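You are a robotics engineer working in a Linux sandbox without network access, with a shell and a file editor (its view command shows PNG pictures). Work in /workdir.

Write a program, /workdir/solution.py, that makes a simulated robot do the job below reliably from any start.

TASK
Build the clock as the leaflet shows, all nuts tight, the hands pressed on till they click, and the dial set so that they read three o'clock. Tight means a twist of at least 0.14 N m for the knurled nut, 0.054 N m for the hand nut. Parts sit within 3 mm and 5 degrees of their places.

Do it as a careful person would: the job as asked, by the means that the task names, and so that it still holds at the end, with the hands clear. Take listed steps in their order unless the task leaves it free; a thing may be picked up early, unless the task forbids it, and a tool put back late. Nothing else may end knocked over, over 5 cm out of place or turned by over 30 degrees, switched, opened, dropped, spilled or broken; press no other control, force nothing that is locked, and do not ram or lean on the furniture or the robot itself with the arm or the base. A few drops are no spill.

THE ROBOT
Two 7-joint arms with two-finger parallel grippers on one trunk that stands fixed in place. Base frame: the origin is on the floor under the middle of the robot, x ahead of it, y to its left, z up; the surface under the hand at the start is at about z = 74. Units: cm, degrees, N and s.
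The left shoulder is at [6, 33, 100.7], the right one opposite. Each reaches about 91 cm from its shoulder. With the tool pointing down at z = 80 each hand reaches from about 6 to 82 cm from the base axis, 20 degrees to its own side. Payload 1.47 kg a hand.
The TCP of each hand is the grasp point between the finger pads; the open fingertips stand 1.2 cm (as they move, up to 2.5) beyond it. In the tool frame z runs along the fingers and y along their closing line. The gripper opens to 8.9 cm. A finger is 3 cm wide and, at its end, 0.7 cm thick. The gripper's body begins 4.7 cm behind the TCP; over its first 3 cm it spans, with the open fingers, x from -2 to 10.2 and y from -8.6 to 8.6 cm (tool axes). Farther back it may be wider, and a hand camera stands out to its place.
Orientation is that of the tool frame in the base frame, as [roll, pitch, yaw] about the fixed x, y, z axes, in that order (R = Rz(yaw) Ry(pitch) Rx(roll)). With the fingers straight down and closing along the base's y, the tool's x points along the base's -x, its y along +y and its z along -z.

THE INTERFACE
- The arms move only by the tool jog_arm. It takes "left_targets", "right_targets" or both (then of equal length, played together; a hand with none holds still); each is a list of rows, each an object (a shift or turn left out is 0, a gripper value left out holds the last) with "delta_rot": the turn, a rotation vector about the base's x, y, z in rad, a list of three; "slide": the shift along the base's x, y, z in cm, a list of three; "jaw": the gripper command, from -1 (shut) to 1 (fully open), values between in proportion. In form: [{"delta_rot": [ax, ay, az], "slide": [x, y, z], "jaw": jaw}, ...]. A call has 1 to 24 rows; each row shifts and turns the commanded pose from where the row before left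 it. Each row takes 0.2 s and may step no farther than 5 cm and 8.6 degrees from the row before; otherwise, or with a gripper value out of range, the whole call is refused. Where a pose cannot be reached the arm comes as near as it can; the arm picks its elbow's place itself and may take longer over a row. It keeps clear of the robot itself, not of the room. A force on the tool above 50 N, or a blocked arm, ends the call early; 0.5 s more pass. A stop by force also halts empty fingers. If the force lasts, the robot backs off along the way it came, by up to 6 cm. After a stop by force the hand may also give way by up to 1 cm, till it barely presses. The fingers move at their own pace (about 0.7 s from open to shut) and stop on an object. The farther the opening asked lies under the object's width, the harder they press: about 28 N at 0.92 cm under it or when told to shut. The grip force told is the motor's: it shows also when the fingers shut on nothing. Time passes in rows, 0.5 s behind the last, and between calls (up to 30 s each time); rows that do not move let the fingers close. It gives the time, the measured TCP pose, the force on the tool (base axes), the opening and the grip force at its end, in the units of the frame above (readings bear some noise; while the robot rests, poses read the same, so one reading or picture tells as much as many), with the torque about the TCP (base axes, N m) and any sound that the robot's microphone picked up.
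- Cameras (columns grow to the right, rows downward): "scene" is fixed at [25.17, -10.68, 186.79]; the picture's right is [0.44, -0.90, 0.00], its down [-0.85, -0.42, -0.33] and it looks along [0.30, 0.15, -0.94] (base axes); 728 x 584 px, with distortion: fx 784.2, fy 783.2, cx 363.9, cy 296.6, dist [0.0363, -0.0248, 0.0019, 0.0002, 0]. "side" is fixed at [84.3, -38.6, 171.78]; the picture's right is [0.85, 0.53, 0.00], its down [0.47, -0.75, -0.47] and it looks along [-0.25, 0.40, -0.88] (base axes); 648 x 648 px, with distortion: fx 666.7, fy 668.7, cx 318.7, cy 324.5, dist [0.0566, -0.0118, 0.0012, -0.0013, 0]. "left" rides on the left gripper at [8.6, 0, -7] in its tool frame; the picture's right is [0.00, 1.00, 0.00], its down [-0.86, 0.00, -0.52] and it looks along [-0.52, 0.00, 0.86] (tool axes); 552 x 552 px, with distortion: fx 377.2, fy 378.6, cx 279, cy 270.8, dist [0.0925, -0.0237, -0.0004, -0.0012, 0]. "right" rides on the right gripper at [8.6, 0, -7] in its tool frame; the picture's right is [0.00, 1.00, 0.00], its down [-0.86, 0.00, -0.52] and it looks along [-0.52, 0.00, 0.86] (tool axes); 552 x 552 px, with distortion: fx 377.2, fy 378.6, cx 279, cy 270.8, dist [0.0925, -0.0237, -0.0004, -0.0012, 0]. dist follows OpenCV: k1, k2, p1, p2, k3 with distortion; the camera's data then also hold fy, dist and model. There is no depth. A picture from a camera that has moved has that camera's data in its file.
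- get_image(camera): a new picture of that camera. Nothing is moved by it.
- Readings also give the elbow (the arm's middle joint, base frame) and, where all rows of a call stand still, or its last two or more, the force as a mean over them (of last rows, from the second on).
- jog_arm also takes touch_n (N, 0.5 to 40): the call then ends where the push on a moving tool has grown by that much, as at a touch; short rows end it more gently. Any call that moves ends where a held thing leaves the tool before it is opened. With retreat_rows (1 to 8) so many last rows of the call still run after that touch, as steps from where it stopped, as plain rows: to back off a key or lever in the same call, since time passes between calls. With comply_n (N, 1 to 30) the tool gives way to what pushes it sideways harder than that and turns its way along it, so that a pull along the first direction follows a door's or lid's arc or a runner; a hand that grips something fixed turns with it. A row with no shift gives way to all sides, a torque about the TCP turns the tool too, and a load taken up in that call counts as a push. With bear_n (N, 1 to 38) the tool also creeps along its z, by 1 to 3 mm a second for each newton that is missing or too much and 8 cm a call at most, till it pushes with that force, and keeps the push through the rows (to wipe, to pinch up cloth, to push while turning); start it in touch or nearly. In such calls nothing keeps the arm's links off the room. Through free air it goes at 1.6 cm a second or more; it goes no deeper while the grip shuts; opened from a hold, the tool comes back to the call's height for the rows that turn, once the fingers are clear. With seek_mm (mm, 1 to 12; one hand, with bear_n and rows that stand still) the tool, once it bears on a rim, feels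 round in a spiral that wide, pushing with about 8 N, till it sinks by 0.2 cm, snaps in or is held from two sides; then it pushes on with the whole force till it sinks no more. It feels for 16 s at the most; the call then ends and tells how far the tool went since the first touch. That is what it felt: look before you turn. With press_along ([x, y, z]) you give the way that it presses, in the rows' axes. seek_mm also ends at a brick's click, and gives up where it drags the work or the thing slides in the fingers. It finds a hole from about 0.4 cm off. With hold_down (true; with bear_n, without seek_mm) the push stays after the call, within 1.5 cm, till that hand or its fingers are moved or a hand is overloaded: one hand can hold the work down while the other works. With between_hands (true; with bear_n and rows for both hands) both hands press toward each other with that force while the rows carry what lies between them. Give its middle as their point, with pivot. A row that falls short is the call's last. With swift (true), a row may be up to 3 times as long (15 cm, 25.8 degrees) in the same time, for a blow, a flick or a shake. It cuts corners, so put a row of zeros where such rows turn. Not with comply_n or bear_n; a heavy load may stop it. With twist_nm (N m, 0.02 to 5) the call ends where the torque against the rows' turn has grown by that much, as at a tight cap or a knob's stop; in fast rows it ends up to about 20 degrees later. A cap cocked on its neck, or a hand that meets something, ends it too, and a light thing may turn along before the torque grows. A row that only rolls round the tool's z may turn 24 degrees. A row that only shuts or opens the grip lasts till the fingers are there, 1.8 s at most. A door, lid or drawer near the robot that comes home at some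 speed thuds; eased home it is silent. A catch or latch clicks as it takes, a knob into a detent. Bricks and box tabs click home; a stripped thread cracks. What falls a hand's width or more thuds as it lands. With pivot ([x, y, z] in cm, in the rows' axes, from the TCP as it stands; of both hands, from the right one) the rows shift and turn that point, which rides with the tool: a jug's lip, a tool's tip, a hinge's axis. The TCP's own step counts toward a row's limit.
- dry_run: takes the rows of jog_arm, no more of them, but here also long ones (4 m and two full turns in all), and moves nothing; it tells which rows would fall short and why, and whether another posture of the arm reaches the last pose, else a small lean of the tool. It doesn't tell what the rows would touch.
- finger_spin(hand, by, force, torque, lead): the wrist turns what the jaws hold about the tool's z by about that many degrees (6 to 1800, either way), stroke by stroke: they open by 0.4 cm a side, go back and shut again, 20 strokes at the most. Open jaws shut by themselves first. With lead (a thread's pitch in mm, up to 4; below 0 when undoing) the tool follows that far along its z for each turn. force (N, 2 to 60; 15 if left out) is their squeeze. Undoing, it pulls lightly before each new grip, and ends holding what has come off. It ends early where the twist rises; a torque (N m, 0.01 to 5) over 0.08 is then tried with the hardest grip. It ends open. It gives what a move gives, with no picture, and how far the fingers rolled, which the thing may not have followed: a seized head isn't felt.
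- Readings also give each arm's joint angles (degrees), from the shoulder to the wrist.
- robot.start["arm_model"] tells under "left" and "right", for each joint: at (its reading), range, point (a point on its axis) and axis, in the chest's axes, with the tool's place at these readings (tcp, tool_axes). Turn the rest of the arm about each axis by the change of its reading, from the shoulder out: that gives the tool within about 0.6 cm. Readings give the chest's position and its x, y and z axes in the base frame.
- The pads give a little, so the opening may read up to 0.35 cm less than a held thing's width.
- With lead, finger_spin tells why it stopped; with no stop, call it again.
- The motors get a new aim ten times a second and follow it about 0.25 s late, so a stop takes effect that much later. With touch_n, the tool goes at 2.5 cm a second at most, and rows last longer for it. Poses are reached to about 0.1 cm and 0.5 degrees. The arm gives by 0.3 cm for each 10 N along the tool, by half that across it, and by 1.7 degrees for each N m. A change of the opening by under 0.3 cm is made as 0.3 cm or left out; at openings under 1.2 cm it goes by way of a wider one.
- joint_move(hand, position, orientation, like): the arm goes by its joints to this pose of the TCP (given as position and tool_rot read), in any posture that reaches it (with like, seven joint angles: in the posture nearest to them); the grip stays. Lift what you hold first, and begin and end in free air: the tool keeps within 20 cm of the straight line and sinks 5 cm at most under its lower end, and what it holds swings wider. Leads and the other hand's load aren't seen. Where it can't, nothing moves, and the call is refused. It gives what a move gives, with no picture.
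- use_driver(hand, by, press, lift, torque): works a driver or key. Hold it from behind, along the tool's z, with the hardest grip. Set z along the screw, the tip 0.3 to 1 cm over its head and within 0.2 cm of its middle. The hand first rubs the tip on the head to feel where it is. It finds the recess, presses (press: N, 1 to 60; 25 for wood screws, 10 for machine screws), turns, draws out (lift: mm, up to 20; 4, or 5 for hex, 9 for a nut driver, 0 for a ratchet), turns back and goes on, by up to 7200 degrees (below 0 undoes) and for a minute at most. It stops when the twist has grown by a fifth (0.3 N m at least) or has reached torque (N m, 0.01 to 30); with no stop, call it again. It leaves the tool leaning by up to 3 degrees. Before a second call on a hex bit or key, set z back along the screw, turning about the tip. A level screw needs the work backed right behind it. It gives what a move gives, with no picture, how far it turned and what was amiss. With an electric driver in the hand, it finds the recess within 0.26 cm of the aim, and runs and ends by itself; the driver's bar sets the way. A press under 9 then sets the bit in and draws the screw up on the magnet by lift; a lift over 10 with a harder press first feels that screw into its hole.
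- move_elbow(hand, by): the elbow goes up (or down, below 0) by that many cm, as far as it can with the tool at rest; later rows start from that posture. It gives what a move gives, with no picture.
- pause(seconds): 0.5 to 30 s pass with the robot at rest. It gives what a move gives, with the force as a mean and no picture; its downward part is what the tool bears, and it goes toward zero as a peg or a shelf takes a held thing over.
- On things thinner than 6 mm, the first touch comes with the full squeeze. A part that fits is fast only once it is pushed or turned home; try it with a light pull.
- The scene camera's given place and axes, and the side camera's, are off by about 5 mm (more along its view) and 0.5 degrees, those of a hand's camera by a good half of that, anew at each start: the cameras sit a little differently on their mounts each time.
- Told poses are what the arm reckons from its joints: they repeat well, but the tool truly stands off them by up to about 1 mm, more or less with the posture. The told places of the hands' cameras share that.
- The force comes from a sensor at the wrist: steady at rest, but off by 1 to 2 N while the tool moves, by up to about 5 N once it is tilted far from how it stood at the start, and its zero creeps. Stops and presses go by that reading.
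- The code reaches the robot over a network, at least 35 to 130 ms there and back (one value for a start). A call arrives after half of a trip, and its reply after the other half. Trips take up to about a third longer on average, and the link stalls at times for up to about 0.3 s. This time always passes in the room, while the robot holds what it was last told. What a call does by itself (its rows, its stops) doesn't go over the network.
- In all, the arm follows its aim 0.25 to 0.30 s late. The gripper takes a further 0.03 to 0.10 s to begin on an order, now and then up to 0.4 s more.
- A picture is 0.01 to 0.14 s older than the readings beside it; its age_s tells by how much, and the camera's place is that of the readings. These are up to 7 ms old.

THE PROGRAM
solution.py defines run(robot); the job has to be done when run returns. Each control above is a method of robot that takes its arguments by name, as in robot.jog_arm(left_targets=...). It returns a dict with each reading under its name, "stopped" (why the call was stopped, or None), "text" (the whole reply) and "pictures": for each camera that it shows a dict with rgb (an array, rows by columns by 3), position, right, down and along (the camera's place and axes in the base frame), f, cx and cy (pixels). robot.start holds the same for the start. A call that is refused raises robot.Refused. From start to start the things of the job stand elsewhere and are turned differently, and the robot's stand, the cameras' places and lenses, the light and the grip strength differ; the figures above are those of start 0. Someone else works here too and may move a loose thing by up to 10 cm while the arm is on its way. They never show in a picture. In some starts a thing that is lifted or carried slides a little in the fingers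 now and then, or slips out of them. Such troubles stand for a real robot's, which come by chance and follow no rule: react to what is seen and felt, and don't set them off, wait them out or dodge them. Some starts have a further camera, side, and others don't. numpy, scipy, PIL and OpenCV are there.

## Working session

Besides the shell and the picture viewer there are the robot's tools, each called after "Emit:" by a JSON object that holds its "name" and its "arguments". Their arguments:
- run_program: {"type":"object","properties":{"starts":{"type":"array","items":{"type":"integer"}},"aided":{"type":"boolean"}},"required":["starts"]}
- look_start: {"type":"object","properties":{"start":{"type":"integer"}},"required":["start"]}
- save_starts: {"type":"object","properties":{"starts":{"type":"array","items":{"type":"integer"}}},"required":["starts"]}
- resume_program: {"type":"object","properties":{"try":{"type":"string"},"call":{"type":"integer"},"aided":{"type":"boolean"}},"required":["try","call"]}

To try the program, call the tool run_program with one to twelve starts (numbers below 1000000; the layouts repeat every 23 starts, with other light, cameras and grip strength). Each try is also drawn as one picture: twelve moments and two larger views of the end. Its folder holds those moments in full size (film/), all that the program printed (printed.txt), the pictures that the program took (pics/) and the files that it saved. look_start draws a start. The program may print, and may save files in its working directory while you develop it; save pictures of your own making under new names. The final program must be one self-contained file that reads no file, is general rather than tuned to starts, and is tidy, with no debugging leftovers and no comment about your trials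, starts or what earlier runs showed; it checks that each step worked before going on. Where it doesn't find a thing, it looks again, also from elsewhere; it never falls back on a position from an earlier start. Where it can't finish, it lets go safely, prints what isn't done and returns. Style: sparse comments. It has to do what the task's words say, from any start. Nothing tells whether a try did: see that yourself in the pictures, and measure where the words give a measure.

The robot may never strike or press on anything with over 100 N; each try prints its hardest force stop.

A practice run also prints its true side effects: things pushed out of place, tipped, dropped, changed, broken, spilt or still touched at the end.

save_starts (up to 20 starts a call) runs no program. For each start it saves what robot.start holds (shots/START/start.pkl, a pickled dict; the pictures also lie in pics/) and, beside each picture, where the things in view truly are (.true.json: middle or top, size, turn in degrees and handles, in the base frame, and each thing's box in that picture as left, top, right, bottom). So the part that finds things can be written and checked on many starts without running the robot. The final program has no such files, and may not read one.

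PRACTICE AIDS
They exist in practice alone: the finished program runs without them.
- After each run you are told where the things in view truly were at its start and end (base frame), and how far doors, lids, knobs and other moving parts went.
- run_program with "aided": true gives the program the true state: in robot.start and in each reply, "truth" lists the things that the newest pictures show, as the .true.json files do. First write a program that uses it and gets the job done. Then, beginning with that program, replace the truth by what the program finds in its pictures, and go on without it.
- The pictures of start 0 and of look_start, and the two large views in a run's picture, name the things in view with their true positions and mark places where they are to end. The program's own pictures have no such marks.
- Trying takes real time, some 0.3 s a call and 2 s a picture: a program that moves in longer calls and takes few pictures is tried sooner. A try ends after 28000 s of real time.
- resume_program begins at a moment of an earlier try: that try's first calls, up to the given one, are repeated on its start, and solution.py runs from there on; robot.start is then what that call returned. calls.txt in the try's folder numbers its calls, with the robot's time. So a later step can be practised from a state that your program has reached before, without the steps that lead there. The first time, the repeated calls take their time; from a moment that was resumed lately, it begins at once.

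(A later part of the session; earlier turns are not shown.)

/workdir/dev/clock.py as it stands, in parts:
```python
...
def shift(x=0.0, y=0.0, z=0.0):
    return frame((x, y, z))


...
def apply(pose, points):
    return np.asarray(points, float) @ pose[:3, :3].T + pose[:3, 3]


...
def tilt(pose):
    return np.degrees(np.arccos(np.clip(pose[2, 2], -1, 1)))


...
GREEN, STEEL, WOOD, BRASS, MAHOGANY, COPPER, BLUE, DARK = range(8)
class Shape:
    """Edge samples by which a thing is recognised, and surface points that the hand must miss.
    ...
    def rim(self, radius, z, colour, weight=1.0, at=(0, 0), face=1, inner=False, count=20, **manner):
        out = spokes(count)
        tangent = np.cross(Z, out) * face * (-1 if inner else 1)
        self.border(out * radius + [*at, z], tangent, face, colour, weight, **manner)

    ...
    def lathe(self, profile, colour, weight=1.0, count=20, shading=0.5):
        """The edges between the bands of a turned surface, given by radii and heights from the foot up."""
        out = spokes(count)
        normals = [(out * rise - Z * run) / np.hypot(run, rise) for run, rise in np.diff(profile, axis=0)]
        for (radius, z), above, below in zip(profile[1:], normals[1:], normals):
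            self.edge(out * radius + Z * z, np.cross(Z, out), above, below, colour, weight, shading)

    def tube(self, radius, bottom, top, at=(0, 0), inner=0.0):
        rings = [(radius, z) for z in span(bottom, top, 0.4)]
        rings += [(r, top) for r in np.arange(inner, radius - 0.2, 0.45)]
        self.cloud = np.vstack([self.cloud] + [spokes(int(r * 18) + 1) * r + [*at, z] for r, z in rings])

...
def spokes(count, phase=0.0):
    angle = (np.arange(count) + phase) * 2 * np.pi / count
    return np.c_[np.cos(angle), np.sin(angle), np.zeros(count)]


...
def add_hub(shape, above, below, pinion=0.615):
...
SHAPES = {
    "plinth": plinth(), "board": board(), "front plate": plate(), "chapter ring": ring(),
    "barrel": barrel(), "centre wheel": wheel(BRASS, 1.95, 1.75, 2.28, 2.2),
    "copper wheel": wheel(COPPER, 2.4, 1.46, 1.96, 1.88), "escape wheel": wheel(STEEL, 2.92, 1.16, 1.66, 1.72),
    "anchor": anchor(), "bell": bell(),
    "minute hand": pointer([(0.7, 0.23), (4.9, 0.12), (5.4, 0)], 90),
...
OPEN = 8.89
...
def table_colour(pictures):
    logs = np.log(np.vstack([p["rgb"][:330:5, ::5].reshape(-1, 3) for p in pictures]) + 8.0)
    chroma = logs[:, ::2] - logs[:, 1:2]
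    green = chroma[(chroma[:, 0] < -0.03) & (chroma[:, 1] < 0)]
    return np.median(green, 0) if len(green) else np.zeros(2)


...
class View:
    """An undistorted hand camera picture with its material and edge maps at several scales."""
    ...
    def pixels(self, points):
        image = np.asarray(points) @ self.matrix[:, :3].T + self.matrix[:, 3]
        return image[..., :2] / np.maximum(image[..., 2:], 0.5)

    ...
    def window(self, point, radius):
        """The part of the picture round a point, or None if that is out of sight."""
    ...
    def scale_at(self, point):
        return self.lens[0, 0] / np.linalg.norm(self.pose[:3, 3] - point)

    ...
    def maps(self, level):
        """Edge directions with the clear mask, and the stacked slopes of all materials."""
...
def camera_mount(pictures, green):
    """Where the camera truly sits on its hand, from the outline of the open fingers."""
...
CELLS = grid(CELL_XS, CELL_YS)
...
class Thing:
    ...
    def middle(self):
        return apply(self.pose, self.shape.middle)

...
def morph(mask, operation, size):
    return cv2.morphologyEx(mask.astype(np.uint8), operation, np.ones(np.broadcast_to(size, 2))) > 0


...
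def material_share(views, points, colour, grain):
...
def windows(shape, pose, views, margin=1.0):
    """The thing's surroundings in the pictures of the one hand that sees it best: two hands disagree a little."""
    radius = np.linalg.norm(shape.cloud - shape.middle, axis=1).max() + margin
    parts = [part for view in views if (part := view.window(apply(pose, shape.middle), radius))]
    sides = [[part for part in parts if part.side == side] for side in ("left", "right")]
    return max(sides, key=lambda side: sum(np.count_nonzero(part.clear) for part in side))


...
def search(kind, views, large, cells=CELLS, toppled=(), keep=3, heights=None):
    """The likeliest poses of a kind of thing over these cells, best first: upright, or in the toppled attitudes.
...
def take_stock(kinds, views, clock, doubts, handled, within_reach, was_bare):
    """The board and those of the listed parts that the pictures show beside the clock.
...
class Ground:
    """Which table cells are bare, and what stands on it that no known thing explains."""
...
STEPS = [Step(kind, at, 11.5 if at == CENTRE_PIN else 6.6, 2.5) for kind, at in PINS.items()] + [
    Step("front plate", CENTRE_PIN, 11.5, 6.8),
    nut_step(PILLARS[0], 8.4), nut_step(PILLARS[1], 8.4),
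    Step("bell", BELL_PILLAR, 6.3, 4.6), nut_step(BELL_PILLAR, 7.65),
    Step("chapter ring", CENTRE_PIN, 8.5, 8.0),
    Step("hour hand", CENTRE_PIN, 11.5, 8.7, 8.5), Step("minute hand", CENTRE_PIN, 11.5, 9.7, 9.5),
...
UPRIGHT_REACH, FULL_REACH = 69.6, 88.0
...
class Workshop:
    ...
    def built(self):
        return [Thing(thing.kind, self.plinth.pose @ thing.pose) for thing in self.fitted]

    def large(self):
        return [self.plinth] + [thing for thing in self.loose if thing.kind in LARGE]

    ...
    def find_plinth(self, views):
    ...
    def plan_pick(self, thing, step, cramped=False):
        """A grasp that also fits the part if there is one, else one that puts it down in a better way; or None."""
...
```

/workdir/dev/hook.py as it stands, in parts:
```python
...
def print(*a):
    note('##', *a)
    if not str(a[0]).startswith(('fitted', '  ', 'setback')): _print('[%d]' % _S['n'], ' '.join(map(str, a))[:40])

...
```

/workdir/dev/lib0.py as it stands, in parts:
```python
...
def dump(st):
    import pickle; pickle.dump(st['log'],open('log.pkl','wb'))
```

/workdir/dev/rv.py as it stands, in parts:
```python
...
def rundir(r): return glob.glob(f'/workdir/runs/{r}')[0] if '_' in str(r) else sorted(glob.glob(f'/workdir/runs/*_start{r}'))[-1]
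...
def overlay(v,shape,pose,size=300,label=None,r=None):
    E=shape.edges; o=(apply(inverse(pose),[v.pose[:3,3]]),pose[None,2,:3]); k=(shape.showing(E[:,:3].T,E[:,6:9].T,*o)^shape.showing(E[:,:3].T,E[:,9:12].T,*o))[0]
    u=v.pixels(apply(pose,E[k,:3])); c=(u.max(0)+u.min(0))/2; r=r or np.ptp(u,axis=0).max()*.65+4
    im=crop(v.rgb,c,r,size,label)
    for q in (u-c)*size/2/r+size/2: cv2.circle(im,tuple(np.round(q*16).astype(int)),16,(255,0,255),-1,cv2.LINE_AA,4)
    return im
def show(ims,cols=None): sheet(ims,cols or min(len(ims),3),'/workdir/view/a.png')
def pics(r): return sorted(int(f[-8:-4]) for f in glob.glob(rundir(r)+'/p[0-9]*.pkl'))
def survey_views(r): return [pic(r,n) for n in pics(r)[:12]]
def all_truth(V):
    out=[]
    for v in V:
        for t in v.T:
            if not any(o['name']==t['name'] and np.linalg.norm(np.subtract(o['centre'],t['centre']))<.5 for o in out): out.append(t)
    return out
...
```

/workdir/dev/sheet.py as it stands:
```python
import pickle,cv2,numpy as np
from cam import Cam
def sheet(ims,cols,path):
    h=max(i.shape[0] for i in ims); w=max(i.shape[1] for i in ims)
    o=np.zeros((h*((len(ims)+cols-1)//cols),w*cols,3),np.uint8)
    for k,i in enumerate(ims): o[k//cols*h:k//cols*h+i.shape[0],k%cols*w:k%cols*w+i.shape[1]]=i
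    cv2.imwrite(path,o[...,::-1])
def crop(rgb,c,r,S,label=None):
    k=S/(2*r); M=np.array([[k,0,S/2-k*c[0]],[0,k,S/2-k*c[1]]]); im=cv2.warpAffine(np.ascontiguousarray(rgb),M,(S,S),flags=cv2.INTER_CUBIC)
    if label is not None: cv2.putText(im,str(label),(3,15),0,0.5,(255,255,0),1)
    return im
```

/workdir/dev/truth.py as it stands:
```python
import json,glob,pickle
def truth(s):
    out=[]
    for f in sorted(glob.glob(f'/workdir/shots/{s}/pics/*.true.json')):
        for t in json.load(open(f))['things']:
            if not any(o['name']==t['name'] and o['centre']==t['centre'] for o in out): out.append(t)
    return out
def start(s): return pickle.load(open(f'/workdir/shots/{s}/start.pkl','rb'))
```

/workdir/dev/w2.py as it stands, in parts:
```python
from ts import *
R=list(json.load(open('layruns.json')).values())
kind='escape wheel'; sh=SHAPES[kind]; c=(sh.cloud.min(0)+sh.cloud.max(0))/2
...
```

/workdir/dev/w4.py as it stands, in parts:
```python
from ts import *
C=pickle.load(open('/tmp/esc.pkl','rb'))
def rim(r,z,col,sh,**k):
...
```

Emit:
{"name": "run_program", "arguments": {"starts": [206,207,208,209,210,211]}}

```text
start 206: the program ran to its end; ended at 1340 s after 455 calls; force stops 0; side effects: none; picture: runs/030_start206/film.png
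truly, at the start (base frame, cm): clock plinth middle [58.6, 4.7, 79.7], turned -82.0 degrees; spring barrel middle [72.1, 33.2, 76.1], turned -160.0 degrees; centre wheel middle [60.8, 23.5, 77.1], turned -106.0 degrees; copper wheel middle [31.3, 14.2, 76.1], turned 124.0 degrees; escape wheel middle [70.0, 21.8, 76.1], turned -165.0 degrees; clock anchor middle [43.0, 13.2, 76.1], turned 96.0 degrees; front plate middle [51.5, -23.4, 76.0], turned -32.0 degrees; chapter ring middle [67.2, -23.9, 75.5], turned -86.0 degrees; clock bell middle [67.2, 51.6, 74.9], turned -124.0 degrees; knurled nut middle [41.1, 4.3, 74.6], turned 30.0 degrees; knurled nut middle [41.8, -2.7, 74.6], turned 145.0 degrees; hour hand middle [40.1, 43.8, 74.5], turned 172.0 degrees; minute hand middle [54.2, 48.9, 74.5], turned -146.0 degrees; hand nut middle [73.7, 6.6, 74.5], turned -102.0 degrees; knurled nut middle [56.0, -38.1, 74.6], turned 153.0 degrees; plate rest middle [53.9, -26.7, 74.7], turned -72.0 degrees
truly, at the end (base frame, cm): clock plinth middle [58.4, 4.8, 79.7], turned -82.0 degrees; spring barrel middle [56.4, 8.0, 78.6], turned 135.0 degrees; centre wheel middle [56.9, 4.5, 78.6], turned -18.0 degrees; copper wheel middle [55.2, 2.1, 78.6], turned 149.0 degrees; escape wheel middle [56.7, -0.2, 78.6], turned 137.0 degrees; clock anchor middle [59.1, 0.1, 78.6], turned -83.0 degrees; front plate middle [56.9, 4.6, 81.6], turned -82.0 degrees; chapter ring middle [56.9, 4.6, 82.1], turned -83.0 degrees; clock bell middle [61.6, 14.1, 79.5], turned -135.0 degrees; knurled nut middle [58.0, -3.2, 81.8], turned 54.0 degrees; knurled nut middle [55.8, 12.3, 81.8], turned 98.0 degrees; hour hand middle [57.1, 3.0, 83.0], turned -82.0 degrees; minute hand middle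 [59.3, 4.9, 84.0], turned -82.0 degrees; hand nut middle [56.9, 4.5, 85.1], turned -81.0 degrees; knurled nut middle [61.6, 14.1, 81.0], turned 26.0 degrees; wheel board middle [56.1, 31.0, 75.2], turned -90.0 degrees
truly, parts that move: casket lid turns from 0 (shut) to 100 (open) degrees: -0 at the start, -0 to -0 on the way, -0 at the end
fitted the barrel
fitted the centre wheel
fitted the copper wheel
fitted the escape wheel
fitted the anchor
fitted the front plate
fitted the knurled nut
fitted the knurled nut
fitted the bell
fitted the knurled nut
fitted the chapter ring
fitted the hour hand
fitted the minute hand
fitted the hand nut
the clock is built

start 207: the program ran to its end; ended at 1320 s after 452 calls; force stops 0; side effects: none; picture: runs/030_start207/film.png
truly, at the start (base frame, cm): clock plinth middle [57.6, 6.3, 79.7], turned -91.0 degrees; spring barrel middle [64.1, 54.3, 76.1], turned -141.0 degrees; centre wheel middle [41.7, 37.5, 77.1], turned -121.0 degrees; copper wheel middle [44.0, 13.1, 76.1], turned -89.0 degrees; escape wheel middle [64.1, 29.0, 76.1], turned -151.0 degrees; clock anchor middle [72.6, 54.0, 76.1], turned -81.0 degrees; front plate middle [71.4, -2.4, 74.8], turned -100.0 degrees; chapter ring middle [67.5, -21.4, 75.5], turned -131.0 degrees; clock bell middle [71.9, 12.7, 74.9], turned -38.0 degrees; knurled nut middle [74.2, 22.5, 74.6], turned 59.0 degrees; knurled nut middle [50.4, -39.2, 74.6], turned 80.0 degrees; hour hand middle [72.0, 31.4, 74.5], turned 134.0 degrees; minute hand middle [59.0, 24.7, 74.5], turned -8.0 degrees; hand nut middle [54.5, -31.0, 74.5], turned 37.0 degrees; knurled nut middle [59.6, -35.7, 74.6], turned -17.0 degrees; plate rest middle [50.1, -18.5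, 74.7], turned -90.0 degrees
truly, at the end (base frame, cm): clock plinth middle [57.2, 6.4, 79.7], turned -92.0 degrees; spring barrel middle [55.8, 10.0, 78.6], turned 138.0 degrees; centre wheel middle [55.7, 6.4, 78.6], turned -54.0 degrees; copper wheel middle [53.7, 4.3, 78.6], turned 20.0 degrees; escape wheel middle [54.6, 1.8, 78.6], turned -62.0 degrees; clock anchor middle [57.2, 1.7, 78.6], turned -91.0 degrees; front plate middle [55.7, 6.5, 81.6], turned -92.0 degrees; chapter ring middle [55.7, 6.5, 82.1], turned -92.0 degrees; clock bell middle [62.0, 15.1, 79.5], turned -130.0 degrees; knurled nut middle [55.5, -1.4, 81.8], turned -162.0 degrees; knurled nut middle [55.9, 14.2, 81.8], turned -3.0 degrees; hour hand middle [55.6, 4.9, 83.0], turned -92.0 degrees; minute hand middle [58.1, 6.4, 84.0], turned -92.0 degrees; hand nut middle [55.7, 6.4, 85.1], turned 36.0 degrees; knurled nut middle [61.9, 15.1, 81.0], turned -136.0 degrees; wheel board middle [47.1, 37.8, 75.2], turned -88.0 degrees
truly, parts that move: casket lid turns from 0 (shut) to 100 (open) degrees: -0 at the start, -0 to -0 on the way, -0 at the end
fitted the barrel
fitted the centre wheel
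fitted the copper wheel
fitted the escape wheel
fitted the anchor
fitted the front plate
fitted the knurled nut
fitted the knurled nut
fitted the bell
fitted the knurled nut
fitted the chapter ring
fitted the hour hand
fitted the minute hand
fitted the hand nut
the clock is built

start 208: the program ran to its end; ended at 1450 s after 513 calls; force stops 0; side effects: none; picture: runs/030_start208/film.png
truly, at the start (base frame, cm): clock plinth middle [62.6, 3.5, 79.7], turned -90.0 degrees; spring barrel middle [64.7, 53.2, 76.1], turned -164.0 degrees; centre wheel middle [48.7, 11.7, 76.1], turned 92.0 degrees; copper wheel middle [76.8, 35.7, 76.1], turned -27.0 degrees; escape wheel middle [76.2, 12.9, 76.1], turned -38.0 degrees; clock anchor middle [50.4, -11.9, 76.1], turned 93.0 degrees; front plate middle [52.5, -42.1, 74.8], turned 143.0 degrees; chapter ring middle [68.5, -29.6, 75.5], turned -109.0 degrees; clock bell middle [44.2, 38.4, 75.4], turned -144.0 degrees; knurled nut middle [48.3, -3.5, 74.6], turned 8.0 degrees; knurled nut middle [78.3, -41.4, 74.6], turned 34.0 degrees; hour hand middle [76.3, 22.0, 74.5], turned -157.0 degrees; minute hand middle [46.3, 39.1, 74.5], turned -115.0 degrees; hand nut middle [75.8, -0.7, 74.5], turned 96.0 degrees; knurled nut middle [54.8, -38.1, 74.6], turned 64.0 degrees; plate rest middle [55.1, -23.5, 74.7], turned -90.0 degrees
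truly, at the end (base frame, cm): clock plinth middle [62.2, 3.3, 79.7], turned -90.0 degrees; spring barrel middle [60.7, 6.8, 78.6], turned 116.0 degrees; centre wheel middle [60.7, 3.3, 78.6], turned -167.0 degrees; copper wheel middle [58.7, 1.0, 78.6], turned 53.0 degrees; escape wheel middle [59.8, -1.4, 78.6], turned -88.0 degrees; clock anchor middle [62.3, -1.4, 78.6], turned -90.0 degrees; front plate middle [60.7, 3.2, 81.6], turned 90.0 degrees; chapter ring middle [60.7, 3.3, 82.1], turned -90.0 degrees; clock bell middle [66.6, 12.2, 79.5], turned -6.0 degrees; knurled nut middle [60.8, -4.5, 81.8], turned 18.0 degrees; knurled nut middle [66.7, 12.1, 81.0], turned 53.0 degrees; hour hand middle [60.7, 1.7, 83.0], turned -89.0 degrees; minute hand middle [63.1, 3.3, 84.0], turned -90.0 degrees; hand nut middle [60.7, 3.3, 85.1], turned 158.0 degrees; knurled nut middle [60.7, 11.1, 81.8], turned -29.0 degrees; wheel board middle [61.1, 31.0, 75.2], turned -90.0 degrees
fitted the barrel
fitted the centre wheel
fitted the copper wheel
fitted the escape wheel
fitted the anchor
fitted the front plate
fitted the knurled nut
fitted the knurled nut
fitted the bell
fitted the knurled nut
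fitted the chapter ring
fitted the hour hand
setback: the minute hand is not where it was seen
fitted the minute hand
fitted the hand nut
the clock is built

start 209: the program ran to its end; ended at 1470 s after 541 calls; force stops 0; side effects: none; picture: runs/030_start209/film.png
truly, at the start (base frame, cm): clock plinth middle [57.6, 3.5, 79.7], turned -90.0 degrees; spring barrel middle [68.9, 21.3, 76.1], turned -95.0 degrees; centre wheel middle [70.4, 43.7, 76.1], turned 28.0 degrees; copper wheel middle [42.9, -6.9, 76.1], turned -16.0 degrees; escape wheel middle [73.0, 36.4, 76.1], turned -153.0 degrees; clock anchor middle [66.9, 34.7, 76.1], turned -113.0 degrees; front plate middle [42.7, -38.4, 75.6], turned 116.0 degrees; chapter ring middle [68.4, -28.2, 75.5], turned -120.0 degrees; clock bell middle [39.2, 8.8, 74.9], turned -12.0 degrees; knurled nut middle [69.7, -5.3, 74.6], turned -21.0 degrees; knurled nut middle [42.5, 3.2, 74.6], turned 161.0 degrees; hour hand middle [45.9, 10.0, 74.5], turned -75.0 degrees; minute hand middle [39.7, 42.6, 74.5], turned 8.0 degrees; hand nut middle [65.1, -12.8, 74.5], turned -142.0 degrees; knurled nut middle [34.2, -10.5, 74.6], turned 5.0 degrees; wheel board middle [56.1, 31.0, 75.2], turned -90.0 degrees
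truly, at the end (base frame, cm): clock plinth middle [57.1, 3.2, 79.7], turned -91.0 degrees; spring barrel middle [55.6, 6.7, 78.6], turned -148.0 degrees; centre wheel middle [55.6, 3.2, 78.6], turned 77.0 degrees; copper wheel middle [53.5, 1.0, 78.6], turned 34.0 degrees; escape wheel middle [54.6, -1.5, 78.6], turned -64.0 degrees; clock anchor middle [57.1, -1.5, 78.6], turned -92.0 degrees; front plate middle [55.6, 3.3, 81.6], turned 89.0 degrees; chapter ring middle [55.6, 3.4, 82.1], turned -91.0 degrees; clock bell middle [61.7, 11.9, 79.5], turned -124.0 degrees; knurled nut middle [55.7, 11.0, 81.8], turned -173.0 degrees; knurled nut middle [55.5, -4.6, 81.8], turned 138.0 degrees; hour hand middle [55.6, 1.7, 83.0], turned -91.0 degrees; minute hand middle [58.0, 3.2, 84.0], turned -91.0 degrees; hand nut middle [55.6, 3.2, 85.1], turned 174.0 degrees; knurled nut middle [61.7, 11.9, 81.0], turned -95.0 degrees; plate rest middle [47.6, -28.1, 74.7], turned -104.0 degrees
truly, parts that move: casket lid turns from 0 (shut) to 100 (open) degrees: -0 at the start, -0 to -0 on the way, -0 at the end
fitted the barrel
fitted the centre wheel
setback: the copper wheel is not where it was seen
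fitted the copper wheel
fitted the escape wheel
fitted the anchor
fitted the front plate
fitted the knurled nut
fitted the knurled nut
setback: the bell is not where it was seen
fitted the bell
fitted the knurled nut
fitted the chapter ring
fitted the hour hand
fitted the minute hand
fitted the hand nut
the clock is built

start 210: the program ran to its end; ended at 1068 s after 525 calls; force stops 0; side effects: none; picture: runs/030_start210/film.png
truly, at the start (base frame, cm): clock plinth middle [62.1, -2.7, 79.7], turned -90.0 degrees; spring barrel middle [72.6, 42.7, 76.1], turned -170.0 degrees; centre wheel middle [73.7, 2.9, 76.1], turned 92.0 degrees; copper wheel middle [64.9, 45.7, 76.1], turned -84.0 degrees; escape wheel middle [80.1, 36.8, 76.1], turned -137.0 degrees; clock anchor middle [63.8, 32.7, 77.1], turned 100.0 degrees; front plate middle [70.1, -38.3, 75.7], turned -8.0 degrees; chapter ring middle [69.1, -27.1, 75.5], turned -84.0 degrees; clock bell middle [45.5, 19.8, 74.9], turned -69.0 degrees; knurled nut middle [74.7, 18.0, 74.6], turned 81.0 degrees; hour hand middle [73.8, 28.4, 74.5], turned -17.0 degrees; minute hand middle [78.3, 23.9, 74.5], turned 88.0 degrees; hand nut middle [45.4, 1.5, 74.5], turned 169.0 degrees; knurled nut middle [45.7, -33.3, 74.6], turned 83.0 degrees; plate rest middle [55.9, -30.3, 74.7], turned -70.0 degrees; wheel board middle [61.1, 26.0, 75.2], turned -90.0 degrees
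truly, at the end (base frame, cm): clock plinth middle [62.1, -2.7, 79.7], turned -90.0 degrees; spring barrel middle [60.6, 0.8, 78.6], turned 115.0 degrees; centre wheel middle [60.6, -2.8, 78.6], turned 13.0 degrees; copper wheel middle [58.6, -5.0, 78.6], turned -42.0 degrees; escape wheel middle [78.0, 34.9, 75.4], turned -38.0 degrees; clock anchor middle [63.8, 32.7, 77.1], turned 100.0 degrees; front plate middle [70.1, -38.3, 75.7], turned -8.0 degrees; chapter ring middle [69.1, -27.1, 75.5], turned -84.0 degrees; clock bell middle [45.5, 19.8, 74.9], turned -69.0 degrees; knurled nut middle [74.7, 18.0, 74.6], turned 81.0 degrees; hour hand middle [73.8, 28.4, 74.5], turned -17.0 degrees; minute hand middle [78.3, 23.9, 74.5], turned 88.0 degrees; hand nut middle [45.4, 1.5, 74.5], turned 169.0 degrees; knurled nut middle [45.7, -33.3, 74.6], turned 83.0 degrees; plate rest middle [55.9, -30.3, 74.7], turned -70.0 degrees; wheel board middle [61.1, 26.0, 75.2], turned -90.0 degrees
truly, parts that move: casket lid turns from 0 (shut) to 100 (open) degrees: -0 at the start, -0 to -0 on the way, -0 at the end
fitted the barrel
fitted the centre wheel
fitted the copper wheel
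setback: the escape wheel slipped out of the fingers
setback: the escape wheel cannot be grasped where it lies
setback: the escape wheel cannot be grasped where it lies
setback: the escape wheel cannot be grasped where it lies
setback: the escape wheel is not where it was seen
setback: the escape wheel is not where it was seen
setback: the escape wheel cannot be grasped where it lies
setback: the escape wheel cannot be grasped where it lies
setback: the escape wheel is not where it was seen
setback: the escape wheel cannot be grasped where it lies
setback: no escape wheel is to be seen
setback: the escape wheel cannot be grasped where it lies
not done: escape wheel, anchor, front plate, knurled nut, knurled nut, bell, knurled nut, chapter ring, hour hand, minute hand, hand nut

start 211: the program ran to its end; ended at 1761 s after 747 calls; force stops 0; side effects: none; picture: runs/030_start211/film.png
truly, at the start (base frame, cm): clock plinth middle [63.7, -2.5, 79.7], turned -95.0 degrees; spring barrel middle [54.0, 39.4, 76.6], turned 108.0 degrees; centre wheel middle [74.7, 18.3, 76.1], turned -175.0 degrees; copper wheel middle [47.6, 0.4, 76.1], turned -84.0 degrees; escape wheel middle [74.9, 32.4, 76.1], turned -9.0 degrees; clock anchor middle [62.0, 16.2, 77.1], turned -121.0 degrees; front plate middle [67.2, -50.9, 74.8], turned 73.0 degrees; chapter ring middle [68.3, -26.5, 75.5], turned -113.0 degrees; clock bell middle [50.3, 9.5, 74.9], turned 22.0 degrees; knurled nut middle [65.3, 48.0, 74.6], turned 176.0 degrees; knurled nut middle [52.1, -15.2, 74.6], turned -124.0 degrees; hour hand middle [80.5, 28.2, 74.5], turned -121.0 degrees; minute hand middle [36.3, 10.9, 74.5], turned 154.0 degrees; hand nut middle [77.2, -15.6,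 74.5], turned -103.0 degrees; knurled nut middle [63.7, -43.7, 74.6], turned -143.0 degrees; wheel board middle [60.2, 26.6, 75.2], turned -92.0 degrees
truly, at the end (base frame, cm): clock plinth middle [63.5, -2.5, 79.7], turned -95.0 degrees; spring barrel middle [62.4, 1.1, 78.6], turned -58.0 degrees; centre wheel middle [62.0, -2.4, 78.6], turned -91.0 degrees; copper wheel middle [59.9, -4.4, 78.6], turned 9.0 degrees; escape wheel middle [60.8, -7.0, 78.6], turned 82.0 degrees; clock anchor middle [63.2, -7.2, 78.6], turned -94.0 degrees; front plate middle [62.1, -2.4, 81.6], turned 85.0 degrees; chapter ring middle [62.0, -2.4, 82.1], turned -95.0 degrees; clock bell middle [68.8, 5.8, 79.5], turned -4.0 degrees; knurled nut middle [68.8, 5.9, 81.0], turned 130.0 degrees; knurled nut middle [62.7, 5.4, 81.8], turned -176.0 degrees; hour hand middle [61.9, -3.9, 83.0], turned -95.0 degrees; minute hand middle [64.4, -2.6, 84.0], turned -95.0 degrees; hand nut middle [62.0, -2.4, 85.1], turned -136.0 degrees; knurled nut middle [61.4, -10.2, 81.8], turned -65.0 degrees; plate rest middle [55.1, -28.5, 74.7], turned -90.0 degrees
truly, parts that move: casket lid turns from 0 (shut) to 100 (open) degrees: -0 at the start, -0 to -0 on the way, -0 at the end
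fitted the barrel
fitted the centre wheel
fitted the copper wheel
fitted the escape wheel
fitted the anchor
fitted the front plate
fitted the knurled nut
setback: the knurled nut is not where it was seen
fitted the knurled nut
fitted the bell
fitted the knurled nut
setback: the chapter ring slipped out of the fingers
setback: the chapter ring cannot be grasped where it lies
setback: the chapter ring is not in its place
setback: the fingers missed the chapter ring
setback: the fingers missed the chapter ring
fitted the chapter ring
fitted the hour hand
fitted the minute hand
fitted the hand nut
the clock is built
```

```bash
cd /workdir/runs/030_start210; ls | head; ls pics | wc -l; ls pics | sed -n '1,4p;70,76p'; sed -n '95,150p' calls.txt | cut -c1-150
```

```text
calls.txt
film
film.png
pics
printed.txt
solution.py
418
000_left.json
000_left.png
000_right.json
000_right.png
126_left.png
130_left.json
130_left.png
139_left.json
139_left.png
141_left.json
141_left.png
95 166.7 s jog_arm
96 167.6 s jog_arm
97 169.2 s jog_arm
98 170.8 s jog_arm
99 170.9 s get_image
100 173.0 s jog_arm
101 175.3 s joint_move
102 177.6 s jog_arm
103 177.6 s get_image
104 179.3 s jog_arm
105 179.4 s get_image
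106 180.4 s jog_arm
107 182.9 s jog_arm
108 184.1 s jog_arm
109 184.1 s get_image
110 185.7 s jog_arm
111 186.7 s jog_arm
112 188.5 s jog_arm
113 191.5 s jog_arm
114 193.8 s joint_move
115 195.6 s jog_arm
116 195.7 s get_image
117 197.6 s joint_move
118 197.6 s get_image
119 199.2 s joint_move
120 199.3 s get_image
121 201.9 s joint_move
122 201.9 s get_image
123 204.0 s joint_move
124 204.1 s get_image
125 205.5 s joint_move
126 205.5 s get_image
127 207.6 s joint_move
128 208.4 s jog_arm
129 208.5 s get_image
130 210.5 s joint_move
131 210.5 s get_image
132 213.1 s joint_move
133 213.1 s get_image
134 215.7 s joint_move
135 215.8 s get_image
136 217.3 s joint_move
137 217.4 s get_image
138 219.0 s joint_move
139 219.1 s get_image
140 221.8 s joint_move
141 254.7 s joint_move
142 254.8 s get_image
143 256.4 s joint_move
144 256.4 s get_image
145 257.7 s joint_move
146 257.8 s get_image
147 266.0 s joint_move
148 267.6 s jog_arm
149 267.6 s get_image
150 269.8 s joint_move
```

```bash
cd /workdir/dev; ls ../runs/030_start210/pics | grep png | sed -n '1,50p' | tr '\n' ' '; cat ../runs/030_start210/pics/126_left.json | head -c 900; echo; cat > rf.py <<'EOF'
# views of final (hook-less) runs: pictures from pics/
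from rv import *
def raw(r):
    d=rundir(r); out=[]
    for f in sorted(glob.glob(d+'/pics/*.png')):
        n,side=os.path.basename(f)[:-4].split('_')
        if int(n)==0 or side not in('left','right'): continue
        out.append((int(n),side,f))
    return sorted(out)
def load(f):
    p=json.load(open(f[:-3]+'json')); p['rgb']=cv2.imread(f)[...,::-1].copy(); return p
EOF
```

```text
000_left.png 000_right.png 000_scene.png 000_side.png 005_left.png 007_left.png 009_left.png 012_left.png 014_left.png 016_left.png 020_right.png 022_right.png 024_right.png 027_right.png 029_right.png 031_right.png 037_left.png 039_left.png 044_left.png 049_left.png 053_left.png 062_left.png 067_left.png 069_left.png 074_left.png 079_left.png 090_left.png 095_left.png 097_left.png 102_left.png 108_left.png 111_left.png 119_left.png 124_left.png 126_left.png 130_left.png 139_left.png 141_left.png 143_left.png 145_left.png 147_left.png 149_left.png 153_right.png 155_right.png 157_right.png 159_right.png 161_right.png 164_right.png 168_right.png 170_right.png {"position": [86.0, 38.35, 92.67], "right": [0.2641, -0.9645, -0.0016], "down": [-0.8997, -0.247, 0.3599], "along": [-0.3475, -0.0936, -0.933], "f": 377.2, "cx": 279.0, "cy": 270.8, "fy": 378.6, "dist": [0.0925, -0.0237, -0.0004, -0.0012, 0], "model": "radial", "age_s": 0.044}
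```

```bash
cd /workdir/dev; cat > w14.py <<'EOF'
from rf import *
r='030_start210'; R=raw(r)
P={s:[load(f) for n,q,f in R[:12] if q==s] for s in('left','right')}
G={s:table_colour(P[s]) for s in P}; M={s:camera_mount(P[s],G[s])[0] for s in P}
pickle.dump((G,M),open('/tmp/gm210.pkl','wb'))
ims=[]
for n,s,f in R:
    if n<135: continue
    v=View(load(f),M[s],G[s],OPEN,s); u=v.pixels(np.array([78,34.9,75.4]))
    if (np.abs(u-276)<230).all(): ims.append((v.scale_at(np.array([78,34.9,75.4])),n,crop(v.rgb,u,8*v.scale_at(np.array([78,34.9,75.4])),400,str(n))))
print([(n,round(s)) for s,n,_ in ims])
show([i[2] for i in ims[:2]+sorted(ims,key=lambda i:-i[0])[:4]],3)
EOF
OMP_NUM_THREADS=1 python3 w14.py
```

```text
[(147, 11), (149, 11), (184, 10), (186, 10), (218, 9), (220, 11), (222, 10), (254, 11), (257, 11), (300, 10), (302, 10), (345, 9), (347, 11), (349, 10), (381, 11), (383, 11), (417, 10), (419, 10), (460, 9), (462, 11), (464, 10), (497, 11), (499, 11), (546, 10), (548, 10)]
```

View /workdir/view/a.png

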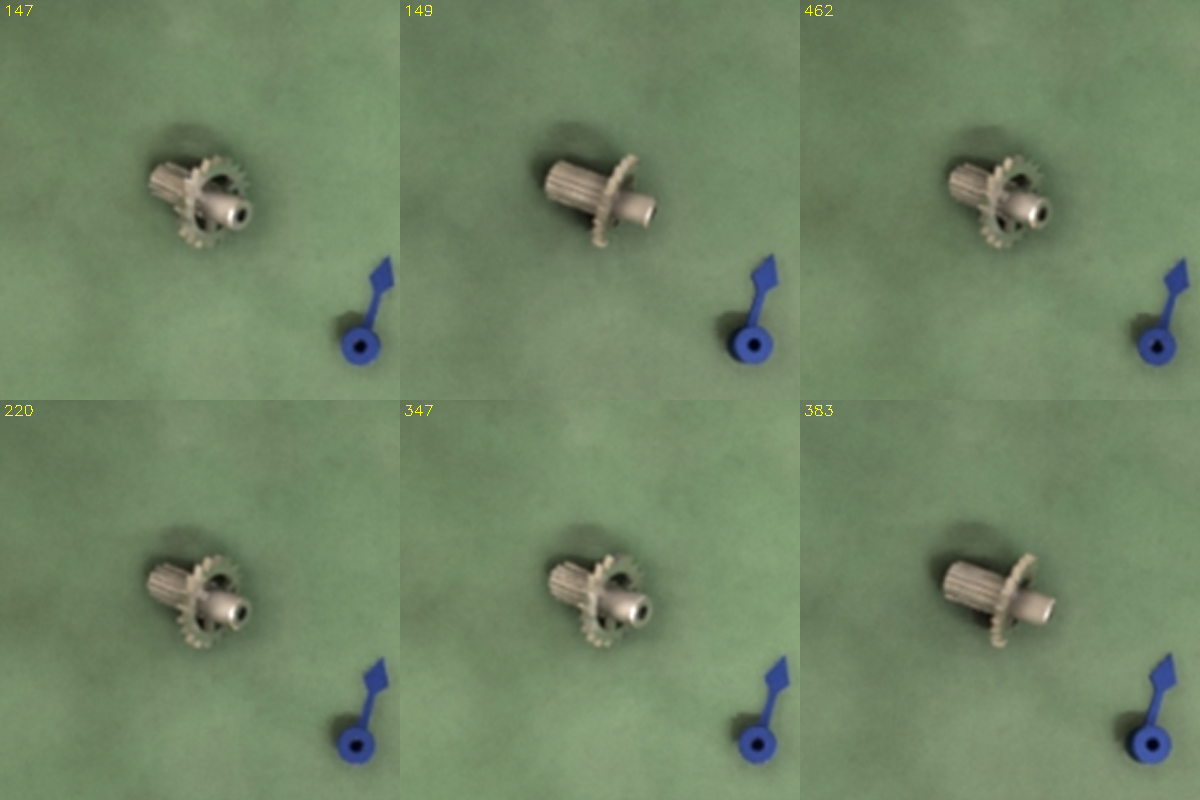

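```bash
cd /workdir/dev; cat >> rf.py <<'EOF'
def surveys(r):
    R=raw(r); out=[]; i=0
    while i+12<=len(R):
        if [s for n,s,f in R[i:i+12]]==['left']*6+['right']*6 and all(load(f)['position'][2]>108 for n,s,f in R[i:i+12]): out.append(R[i:i+12]); i+=12
        else: i+=1
    return out
def fresh(r,like='029_start187'):
    J=job(like,1); R=raw(r)[:12]
    for a in J.arms:
        P=[load(f) for n,s,f in R if s==a.side]; a.green=table_colour(P); a.mount=camera_mount(P,a.green)[0]; a.pose=a.home
    J.todo=list(STEPS); J.fitted=[]; J.doubts=[]; J.misses=[]; J.handled=set(); J.was_bare=np.zeros_like(J.was_bare)
    return J
def mkview(J,item,opening=OPEN):
    n,s,f=item; a=J.arms[s=='right']; return View(load(f),a.mount,a.green,opening,s)
def resurvey(J,S):
    V=[mkview(J,x) for x in S]; J.find_plinth(V); C=[J.plinth]+J.built()
    wr=np.any([np.linalg.norm(CELLS-a.shoulder,axis=1)<FULL_REACH for a in J.arms],0)
    J.loose=take_stock([s.kind for s in J.todo],V,C,J.doubts,J.handled,wr,J.was_bare); J.ground=Ground(V,C+J.loose); J.was_bare|=J.ground.bare
    table=CELLS[morph(J.was_bare,cv2.MORPH_OPEN,3).ravel()]
    for a in J.arms: a.edges=np.array([table.min(0),table.max(0)])
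    return V
def advance(J,k):
    for s in J.todo[:k]: J.fitted.append(Thing(s.kind,shift(*s.at,s.seat))); J.handled.add(s.kind)
    J.todo=J.todo[k:]; J.handled.add(J.todo[0].kind)
def tell(J): print('  '+'; '.join('%s s%.2f %s t%.0f'%(t.kind[:7],t.score,t.middle.round(1),tilt(t.pose)) for t in J.loose))
EOF
cat > w15.py <<'EOF'
from rf import *
r='030_start210'; S=surveys(r); print([s[0][0] for s in S]); J=fresh(r); resurvey(J,S[0]); tell(J); advance(J,3)
V=resurvey(J,S[1]); tell(J); print(J.arms[0].edges)
t=[t for t in J.loose if t.kind=='escape wheel'][0]; print(t.pose); p=J.plan_pick(t,J.todo[0]); print(p and (p.cost,p.direct,p.grip))
pickle.dump((J,t),open('/tmp/j210.pkl','wb'))
EOF
OMP_NUM_THREADS=1 python3 w15.py
```

```text
[5, 139, 175, 211, 246, 292, 339, 373, 409, 453, 489, 538]
  board s0.42 [61.2 25.9 75. ] t0; front p s0.69 [ 70.1 -38.2  75.2] t7; chapter s0.68 [ 69.1 -27.1  75.7] t0; barrel s0.75 [72.8 42.7 75.4] t0; centre  s0.71 [73.8  2.8 76. ] t0; copper  s0.65 [65.  45.7 76.4] t0; escape  s0.64 [80.2 36.7 76.9] t0; anchor s0.47 [63.7 32.6 77.3] t0; knurled s0.78 [ 45.7 -33.2  74.6] t0; knurled s0.77 [74.8 17.9 74.6] t0; bell s0.73 [45.7 19.7 75. ] t0; hour ha s0.73 [72.4 28.8 74.5] t0; minute  s0.75 [80.9 23.8 74.5] t0; hand nu s0.81 [45.5  1.4 74.5] t0; knurled s0.40 [68.5 16.1 75.1] t90
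  board s0.42 [61.2 25.9 75. ] t0; front p s0.68 [ 70.1 -38.2  75.2] t6; chapter s0.69 [ 69.1 -27.1  75.7] t0; anchor s0.47 [63.7 32.6 77.3] t0; knurled s0.79 [ 45.7 -33.3  74.6] t0; knurled s0.79 [74.8 17.9 74.6] t0; bell s0.74 [45.7 19.7 75. ] t0; hour ha s0.73 [72.4 28.8 74.5] t0; minute  s0.74 [80.9 23.8 74.5] t0; hand nu s0.84 [45.6  1.3 74.5] t0; escape  s0.38 [86.6 66.6 75.7] t90; knurled s0.40 [68.5 16.1 75.1] t90
[[ 26. -71.]
 [ 97.  67.]]
[[ 0.01  0.03  1.   83.7 ]
 [-0.01  1.   -0.03 66.73]
 [-1.   -0.01  0.01 75.7 ]
 [ 0.    0.    0.    1.  ]]
None
```

```bash
cd /workdir/dev; cat > w16.py <<'EOF'
from rf import *
r='030_start210'; S=surveys(r); J,t=pickle.load(open('/tmp/j210.pkl','rb')); V=[mkview(J,x) for x in S[1]]
k='escape wheel'; sh=SHAPES[k]; print([round(tilt(a)) for a in sh.attitudes]); c=np.array([78,34.9,75.4])
cells=CELLS[np.linalg.norm(CELLS-c[:2],axis=1)<4]
F=search(k,V,J.large(),cells,sh.attitudes,3)
for f in F: print(f.score,f.middle,tilt(f.pose))
for col in (STEEL,WOOD,MAHOGANY,BRASS,COPPER): print(col,material_share(V,c+np.c_[spokes(6)[:,:2]*.7,np.zeros(6)],col,.5).round(2))
W=windows(sh,F[0].pose,V,1.5) if F else V[4:6]
ims=[]
for v in W[:3]:
    ims.append(overlay(v,sh,F[0].pose,400))
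for v in W[:3]:
    m=v.maps(0)[2]; ims.append(cv2.resize(np.dstack([m[...,MAHOGANY]//2+m[...,WOOD]//2*0+m[...,COPPER]//2,m[...,WOOD],m[...,STEEL]]),(400,400),interpolation=0))
ims+=[overlay(v,sh,t.pose,400,r=60) for v in windows(sh,t.pose,V,1.5)[:0]]
show(ims,len(W[:3]))
for th in (search(k,V,J.large(),CELLS,sh.attitudes,8)): print('%.2f'%th.score,th.middle,round(tilt(th.pose)))
EOF
OMP_NUM_THREADS=1 python3 w16.py
```

```text
[67, 131, 180]
0.3523407626683523 [77.86 34.17 75.75] 65.39521123317233
0.27331178566423064 [77.91 34.4  75.73] 86.82954432162875
0.10611191079013457 [79.06 37.47 75.62] 109.54888956924961
1 [0.67 0.7  0.45 0.49 0.69 0.71]
2 [0.06 0.08 0.06 0.08 0.07 0.05]
4 [0.08 0.11 0.03 0.04 0.08 0.1 ]
3 [0. 0. 0. 0. 0. 0.]
5 [0. 0. 0. 0. 0. 0.]
0.53 [ 97.02 -69.48  76.19] 54
0.47 [80.13  0.37 75.74] 86
0.42 [56.86 66.63 75.7 ] 67
0.39 [92.66 66.67 75.7 ] 67
0.35 [60.76 66.91 76.92] 0
0.32 [63.33 66.94 76.92] 0
0.32 [63.89 67.03 76.98] 11
0.29 [62.53 66.92 76.92] 0
```

View /workdir/view/a.png

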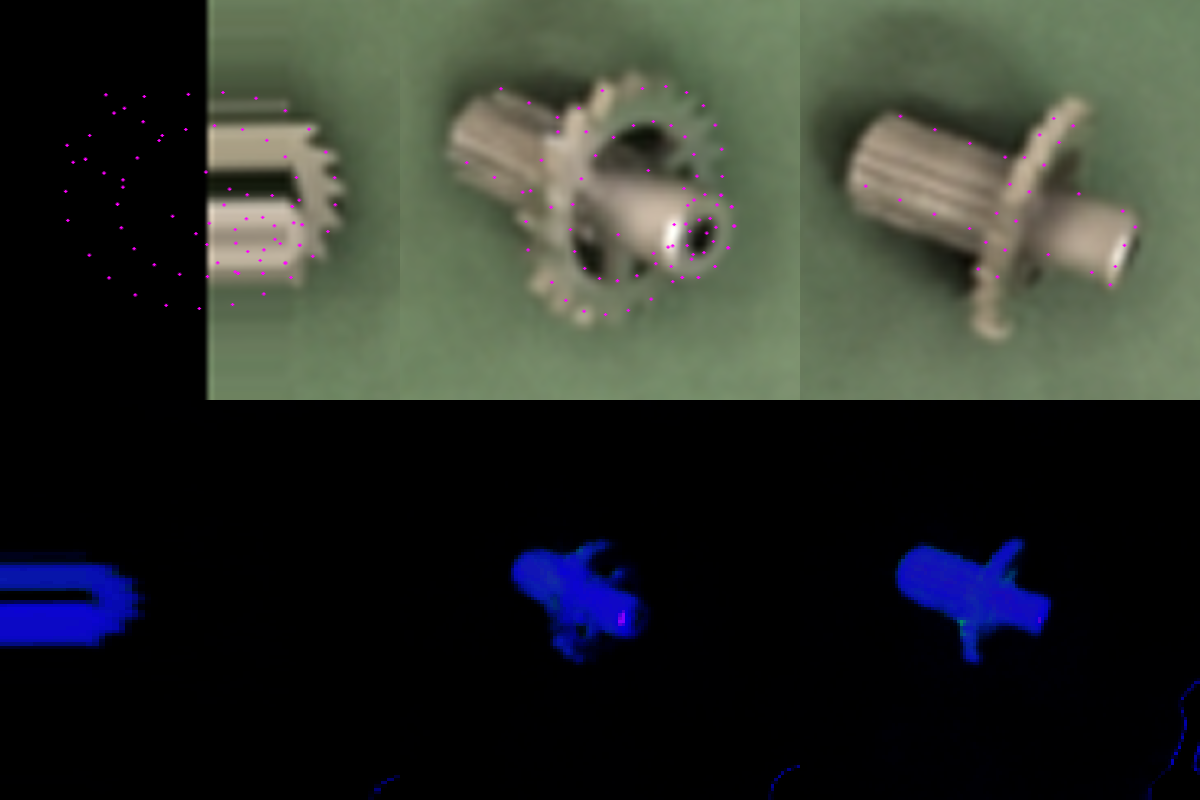

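```bash
cd /workdir/dev; cat > w17.py <<'EOF'
# all surveys (hook runs) in which a small part lies toppled or displaced: list
from rv import *
import re
out=[]
for d in sorted(glob.glob('/workdir/runs/02[0-9]_*')+glob.glob('/workdir/runs/019_*')):
    r=os.path.basename(d)
    if not glob.glob(d+'/state*.pkl'): continue
    P=[]
    for l in open(d+'/trace.txt'):
        if m:=re.match(r'   \.(\d+) pic',l): P.append(int(m[1]))
        if l.startswith('survey') and len(P)>12:
            T=[]
            for n in P[-12:]: T+=pickle.load(open(d+'/p%04d.pkl'%n,'rb'))[1]
            top={(t['name'],t['tilt']):t['centre'] for t in T if t['tilt']>25 and t['centre'][2]<77.5 and t['name'] in('escape wheel','hand nut','clock bell')}
            for (k,a),c in top.items(): out.append((r,P[-12],k,a,c))
seen=set()
for o in out:
    if (o[0],o[2],o[3]) not in seen: print(o); seen.add((o[0],o[2],o[3]))
pickle.dump(out,open('/tmp/tops.pkl','wb'))
C=pickle.load(open('/tmp/wh.pkl','rb')); print([(c['r'],c['t']['tilt']) for c in C if c['kind']=='escape wheel' and c['t']['tilt']>25])
EOF
OMP_NUM_THREADS=1 python3 w17.py
```

```text
Traceback (most recent call last):
  File "/workdir/dev/w17.py", line 14, in <module>
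    top={(t['name'],t['tilt']):t['centre'] for t in T if t['tilt']>25 and t['centre'][2]<77.5 and t['name'] in('escape wheel','hand nut','clock bell')}
                                                         ~^^^^^^^^
KeyError: 'tilt'
```

```bash
cd /workdir/dev; sed -i "s/for t in T if t\['tilt'\]>25/for t in T if t.get('tilt',0)>25/" w17.py; OMP_NUM_THREADS=1 python3 w17.py
```

```text
('025_start92', 250, 'escape wheel', 66, [70.8, 8.6, 75.4])
('025_start95', 217, 'escape wheel', 131, [85.2, 25.6, 75.8])
('025_start97', 113, 'escape wheel', 66, [75.0, 30.5, 75.4])
('025_start97', 257, 'escape wheel', 67, [73.0, 24.9, 75.4])
('025_start97', 541, 'clock bell', 34, [69.5, 21.4, 76.1])
('026_start118', 945, 'clock bell', 165, [56.4, 13.8, 75.1])
('026_start118', 1128, 'clock bell', 180, [56.7, 11.7, 74.9])
('026_start118', 1272, 'clock bell', 90, [35.3, -14.4, 76.3])
('026_start118', 1888, 'hand nut', 180, [52.6, 8.6, 74.5])
('026_start119', 448, 'escape wheel', 67, [81.6, -12.1, 75.4])
('026_start119', 1085, 'clock bell', 180, [64.4, 12.8, 74.9])
('026_start122', 296, 'escape wheel', 66, [59.1, 28.5, 75.4])
('026_start124', 265, 'escape wheel', 67, [49.1, -23.9, 75.4])
('026_start128', 273, 'escape wheel', 67, [58.2, 5.6, 75.4])
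('026_start128', 341, 'escape wheel', 97, [48.1, -20.9, 75.8])
('026_start128', 1601, 'hand nut', 90, [60.0, -24.6, 74.9])
('026_start132', 395, 'escape wheel', 67, [42.3, -20.7, 75.4])
('026_start132', 666, 'hand nut', 180, [41.0, -11.5, 74.5])
('026_start136', 328, 'escape wheel', 67, [72.9, -5.4, 75.4])
('026_start136', 1053, 'hand nut', 90, [52.1, -59.1, 74.9])
('027_start138', 832, 'hand nut', 90, [48.4, -11.1, 74.8])
('027_start143', 569, 'clock bell', 35, [68.8, 21.8, 76.1])
('027_start154', 118, 'escape wheel', 132, [50.8, 27.6, 76.8])
('027_start154', 191, 'escape wheel', 66, [37.6, -2.3, 75.4])
('027_start154', 911, 'hand nut', 90, [42.3, -9.1, 74.9])
[('025_start92', 66), ('025_start97', 66), ('025_start97', 67), ('025_start97', 67), ('026_start119', 67), ('026_start122', 66), ('026_start124', 67), ('026_start128', 67), ('026_start128', 97), ('026_start128', 97), ('026_start132', 67), ('026_start132', 67), ('026_start136', 67), ('027_start154', 132)]
```

```bash
cd /workdir/dev; cat > w18.py <<'EOF'
from rf import *
k='escape wheel'
if not os.path.exists('/tmp/esc.pkl'):
    cases=[]; seen=set()
    def cut(V,c):
        return [w for v in V if (w:=v.window(np.array(c),9))]
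    for r,n0,kk,a,c in pickle.load(open('/tmp/tops.pkl','rb')):
        if kk!=k or (r,a) in seen: continue
        seen.add((r,a)); V=[pic(r,n) for n in pics(r) if n>=n0][:12]
        for v in V: v.T=v.rep=None
        cases.append((r,a,np.array(c),cut(V,c)))
    J,t=pickle.load(open('/tmp/j210.pkl','rb')); S=surveys('030_start210')
    for i in (1,3,4): cases.append(('210',67,np.array([78,34.9,75.4]),cut([mkview(J,x) for x in S[i]],[78,34.9,75.4])))
    V=[mkview(J,x) for x in S[1]]
    for c in ([80,.4,75.7],[57,66.6,75.7],[86.6,66.6,75.7]): cases.append(('false',0,np.array(c),cut(V,c)))
    for r in list(json.load(open('layruns.json')).values())[11:21]:
        V=survey_views(r); t=[t for t in all_truth(V) if t['kind']==k][0]
        for v in V: v.T=v.rep=None
        if t['centre'][2]<76.5: cases.append((r,0,np.array(t['centre']),cut(V,t['centre'])))
    pickle.dump(cases,open('/tmp/esc.pkl','wb'))
cases=pickle.load(open('/tmp/esc.pkl','rb'))
old=Shape.showing
def showing(self,points,normals,eyes,ups):
    s=old(self,points,normals,eyes,ups); matte=(normals**2).sum(0)>2
    if matte.any(): s=np.where(matte,eyes@normals-(normals*points).sum(0)>0,s)
    return s
Shape.showing=showing
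def mk(g,matte,w=1.6,inner=.8):
    top,inn,outer,tips=2.92,1.16,1.66,1.72
    shape=Shape(STEEL,(0,0,top),outer+.08,gloss=g); add_hub(shape,top,top-.3,pinion=.73); n=len(shape.edges)
    shape.lathe([(0,top-.3),(outer,top-.3),(outer,top),(0,top)],STEEL,w,24,shading=.1)
    if matte&1:
        for col in (6,9):
            E=shape.edges[n:,col:col+3]; E[np.abs(E[:,2])<.1]*=2
    if matte&2:
        E=shape.edges[:n]; E[E[:,5]!=0,6:12]*=2
    for z,face in((top,1),(top-.3,-1)): shape.rim(inn,z,STEEL,inner,face=face,inner=True)
    shape.tube(tips,top-.3,top); return shape
VAR=eval(sys.argv[1])
for r,a,c,V in cases:
    o=''
    for var in VAR:
        sh=SHAPES[k]=mk(*var); cells=CELLS[np.linalg.norm(CELLS-c[:2],axis=1)<2.5]
        F=sorted(search(k,V,[],cells,sh.attitudes,1)+search(k,V,[],cells,(),1),key=Thing.credit)
        o+=' | %.2f t%3.0f e%.1f'%(F[-1].score,tilt(F[-1].pose),np.linalg.norm((apply(F[-1].pose,[0,0,2.1+.3*(a>0)])-c)[:2])) if F else ' | ---------------'
    print('%-13s %3d'%(r,a),o,flush=True)
EOF
OMP_NUM_THREADS=1 python3 w18.py "[(.25,0),(.4,0),(.45,1),(.45,3),(.35,3)]"
```

```text
Traceback (most recent call last):
  File "/workdir/dev/w18.py", line 43, in <module>
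    sh=SHAPES[k]=mk(*var); cells=CELLS[np.linalg.norm(CELLS-c[:2],axis=1)<2.5]
                                                      ~~~~~^~~~~~
TypeError: unsupported operand type(s) for -: 'float' and 'View'
```

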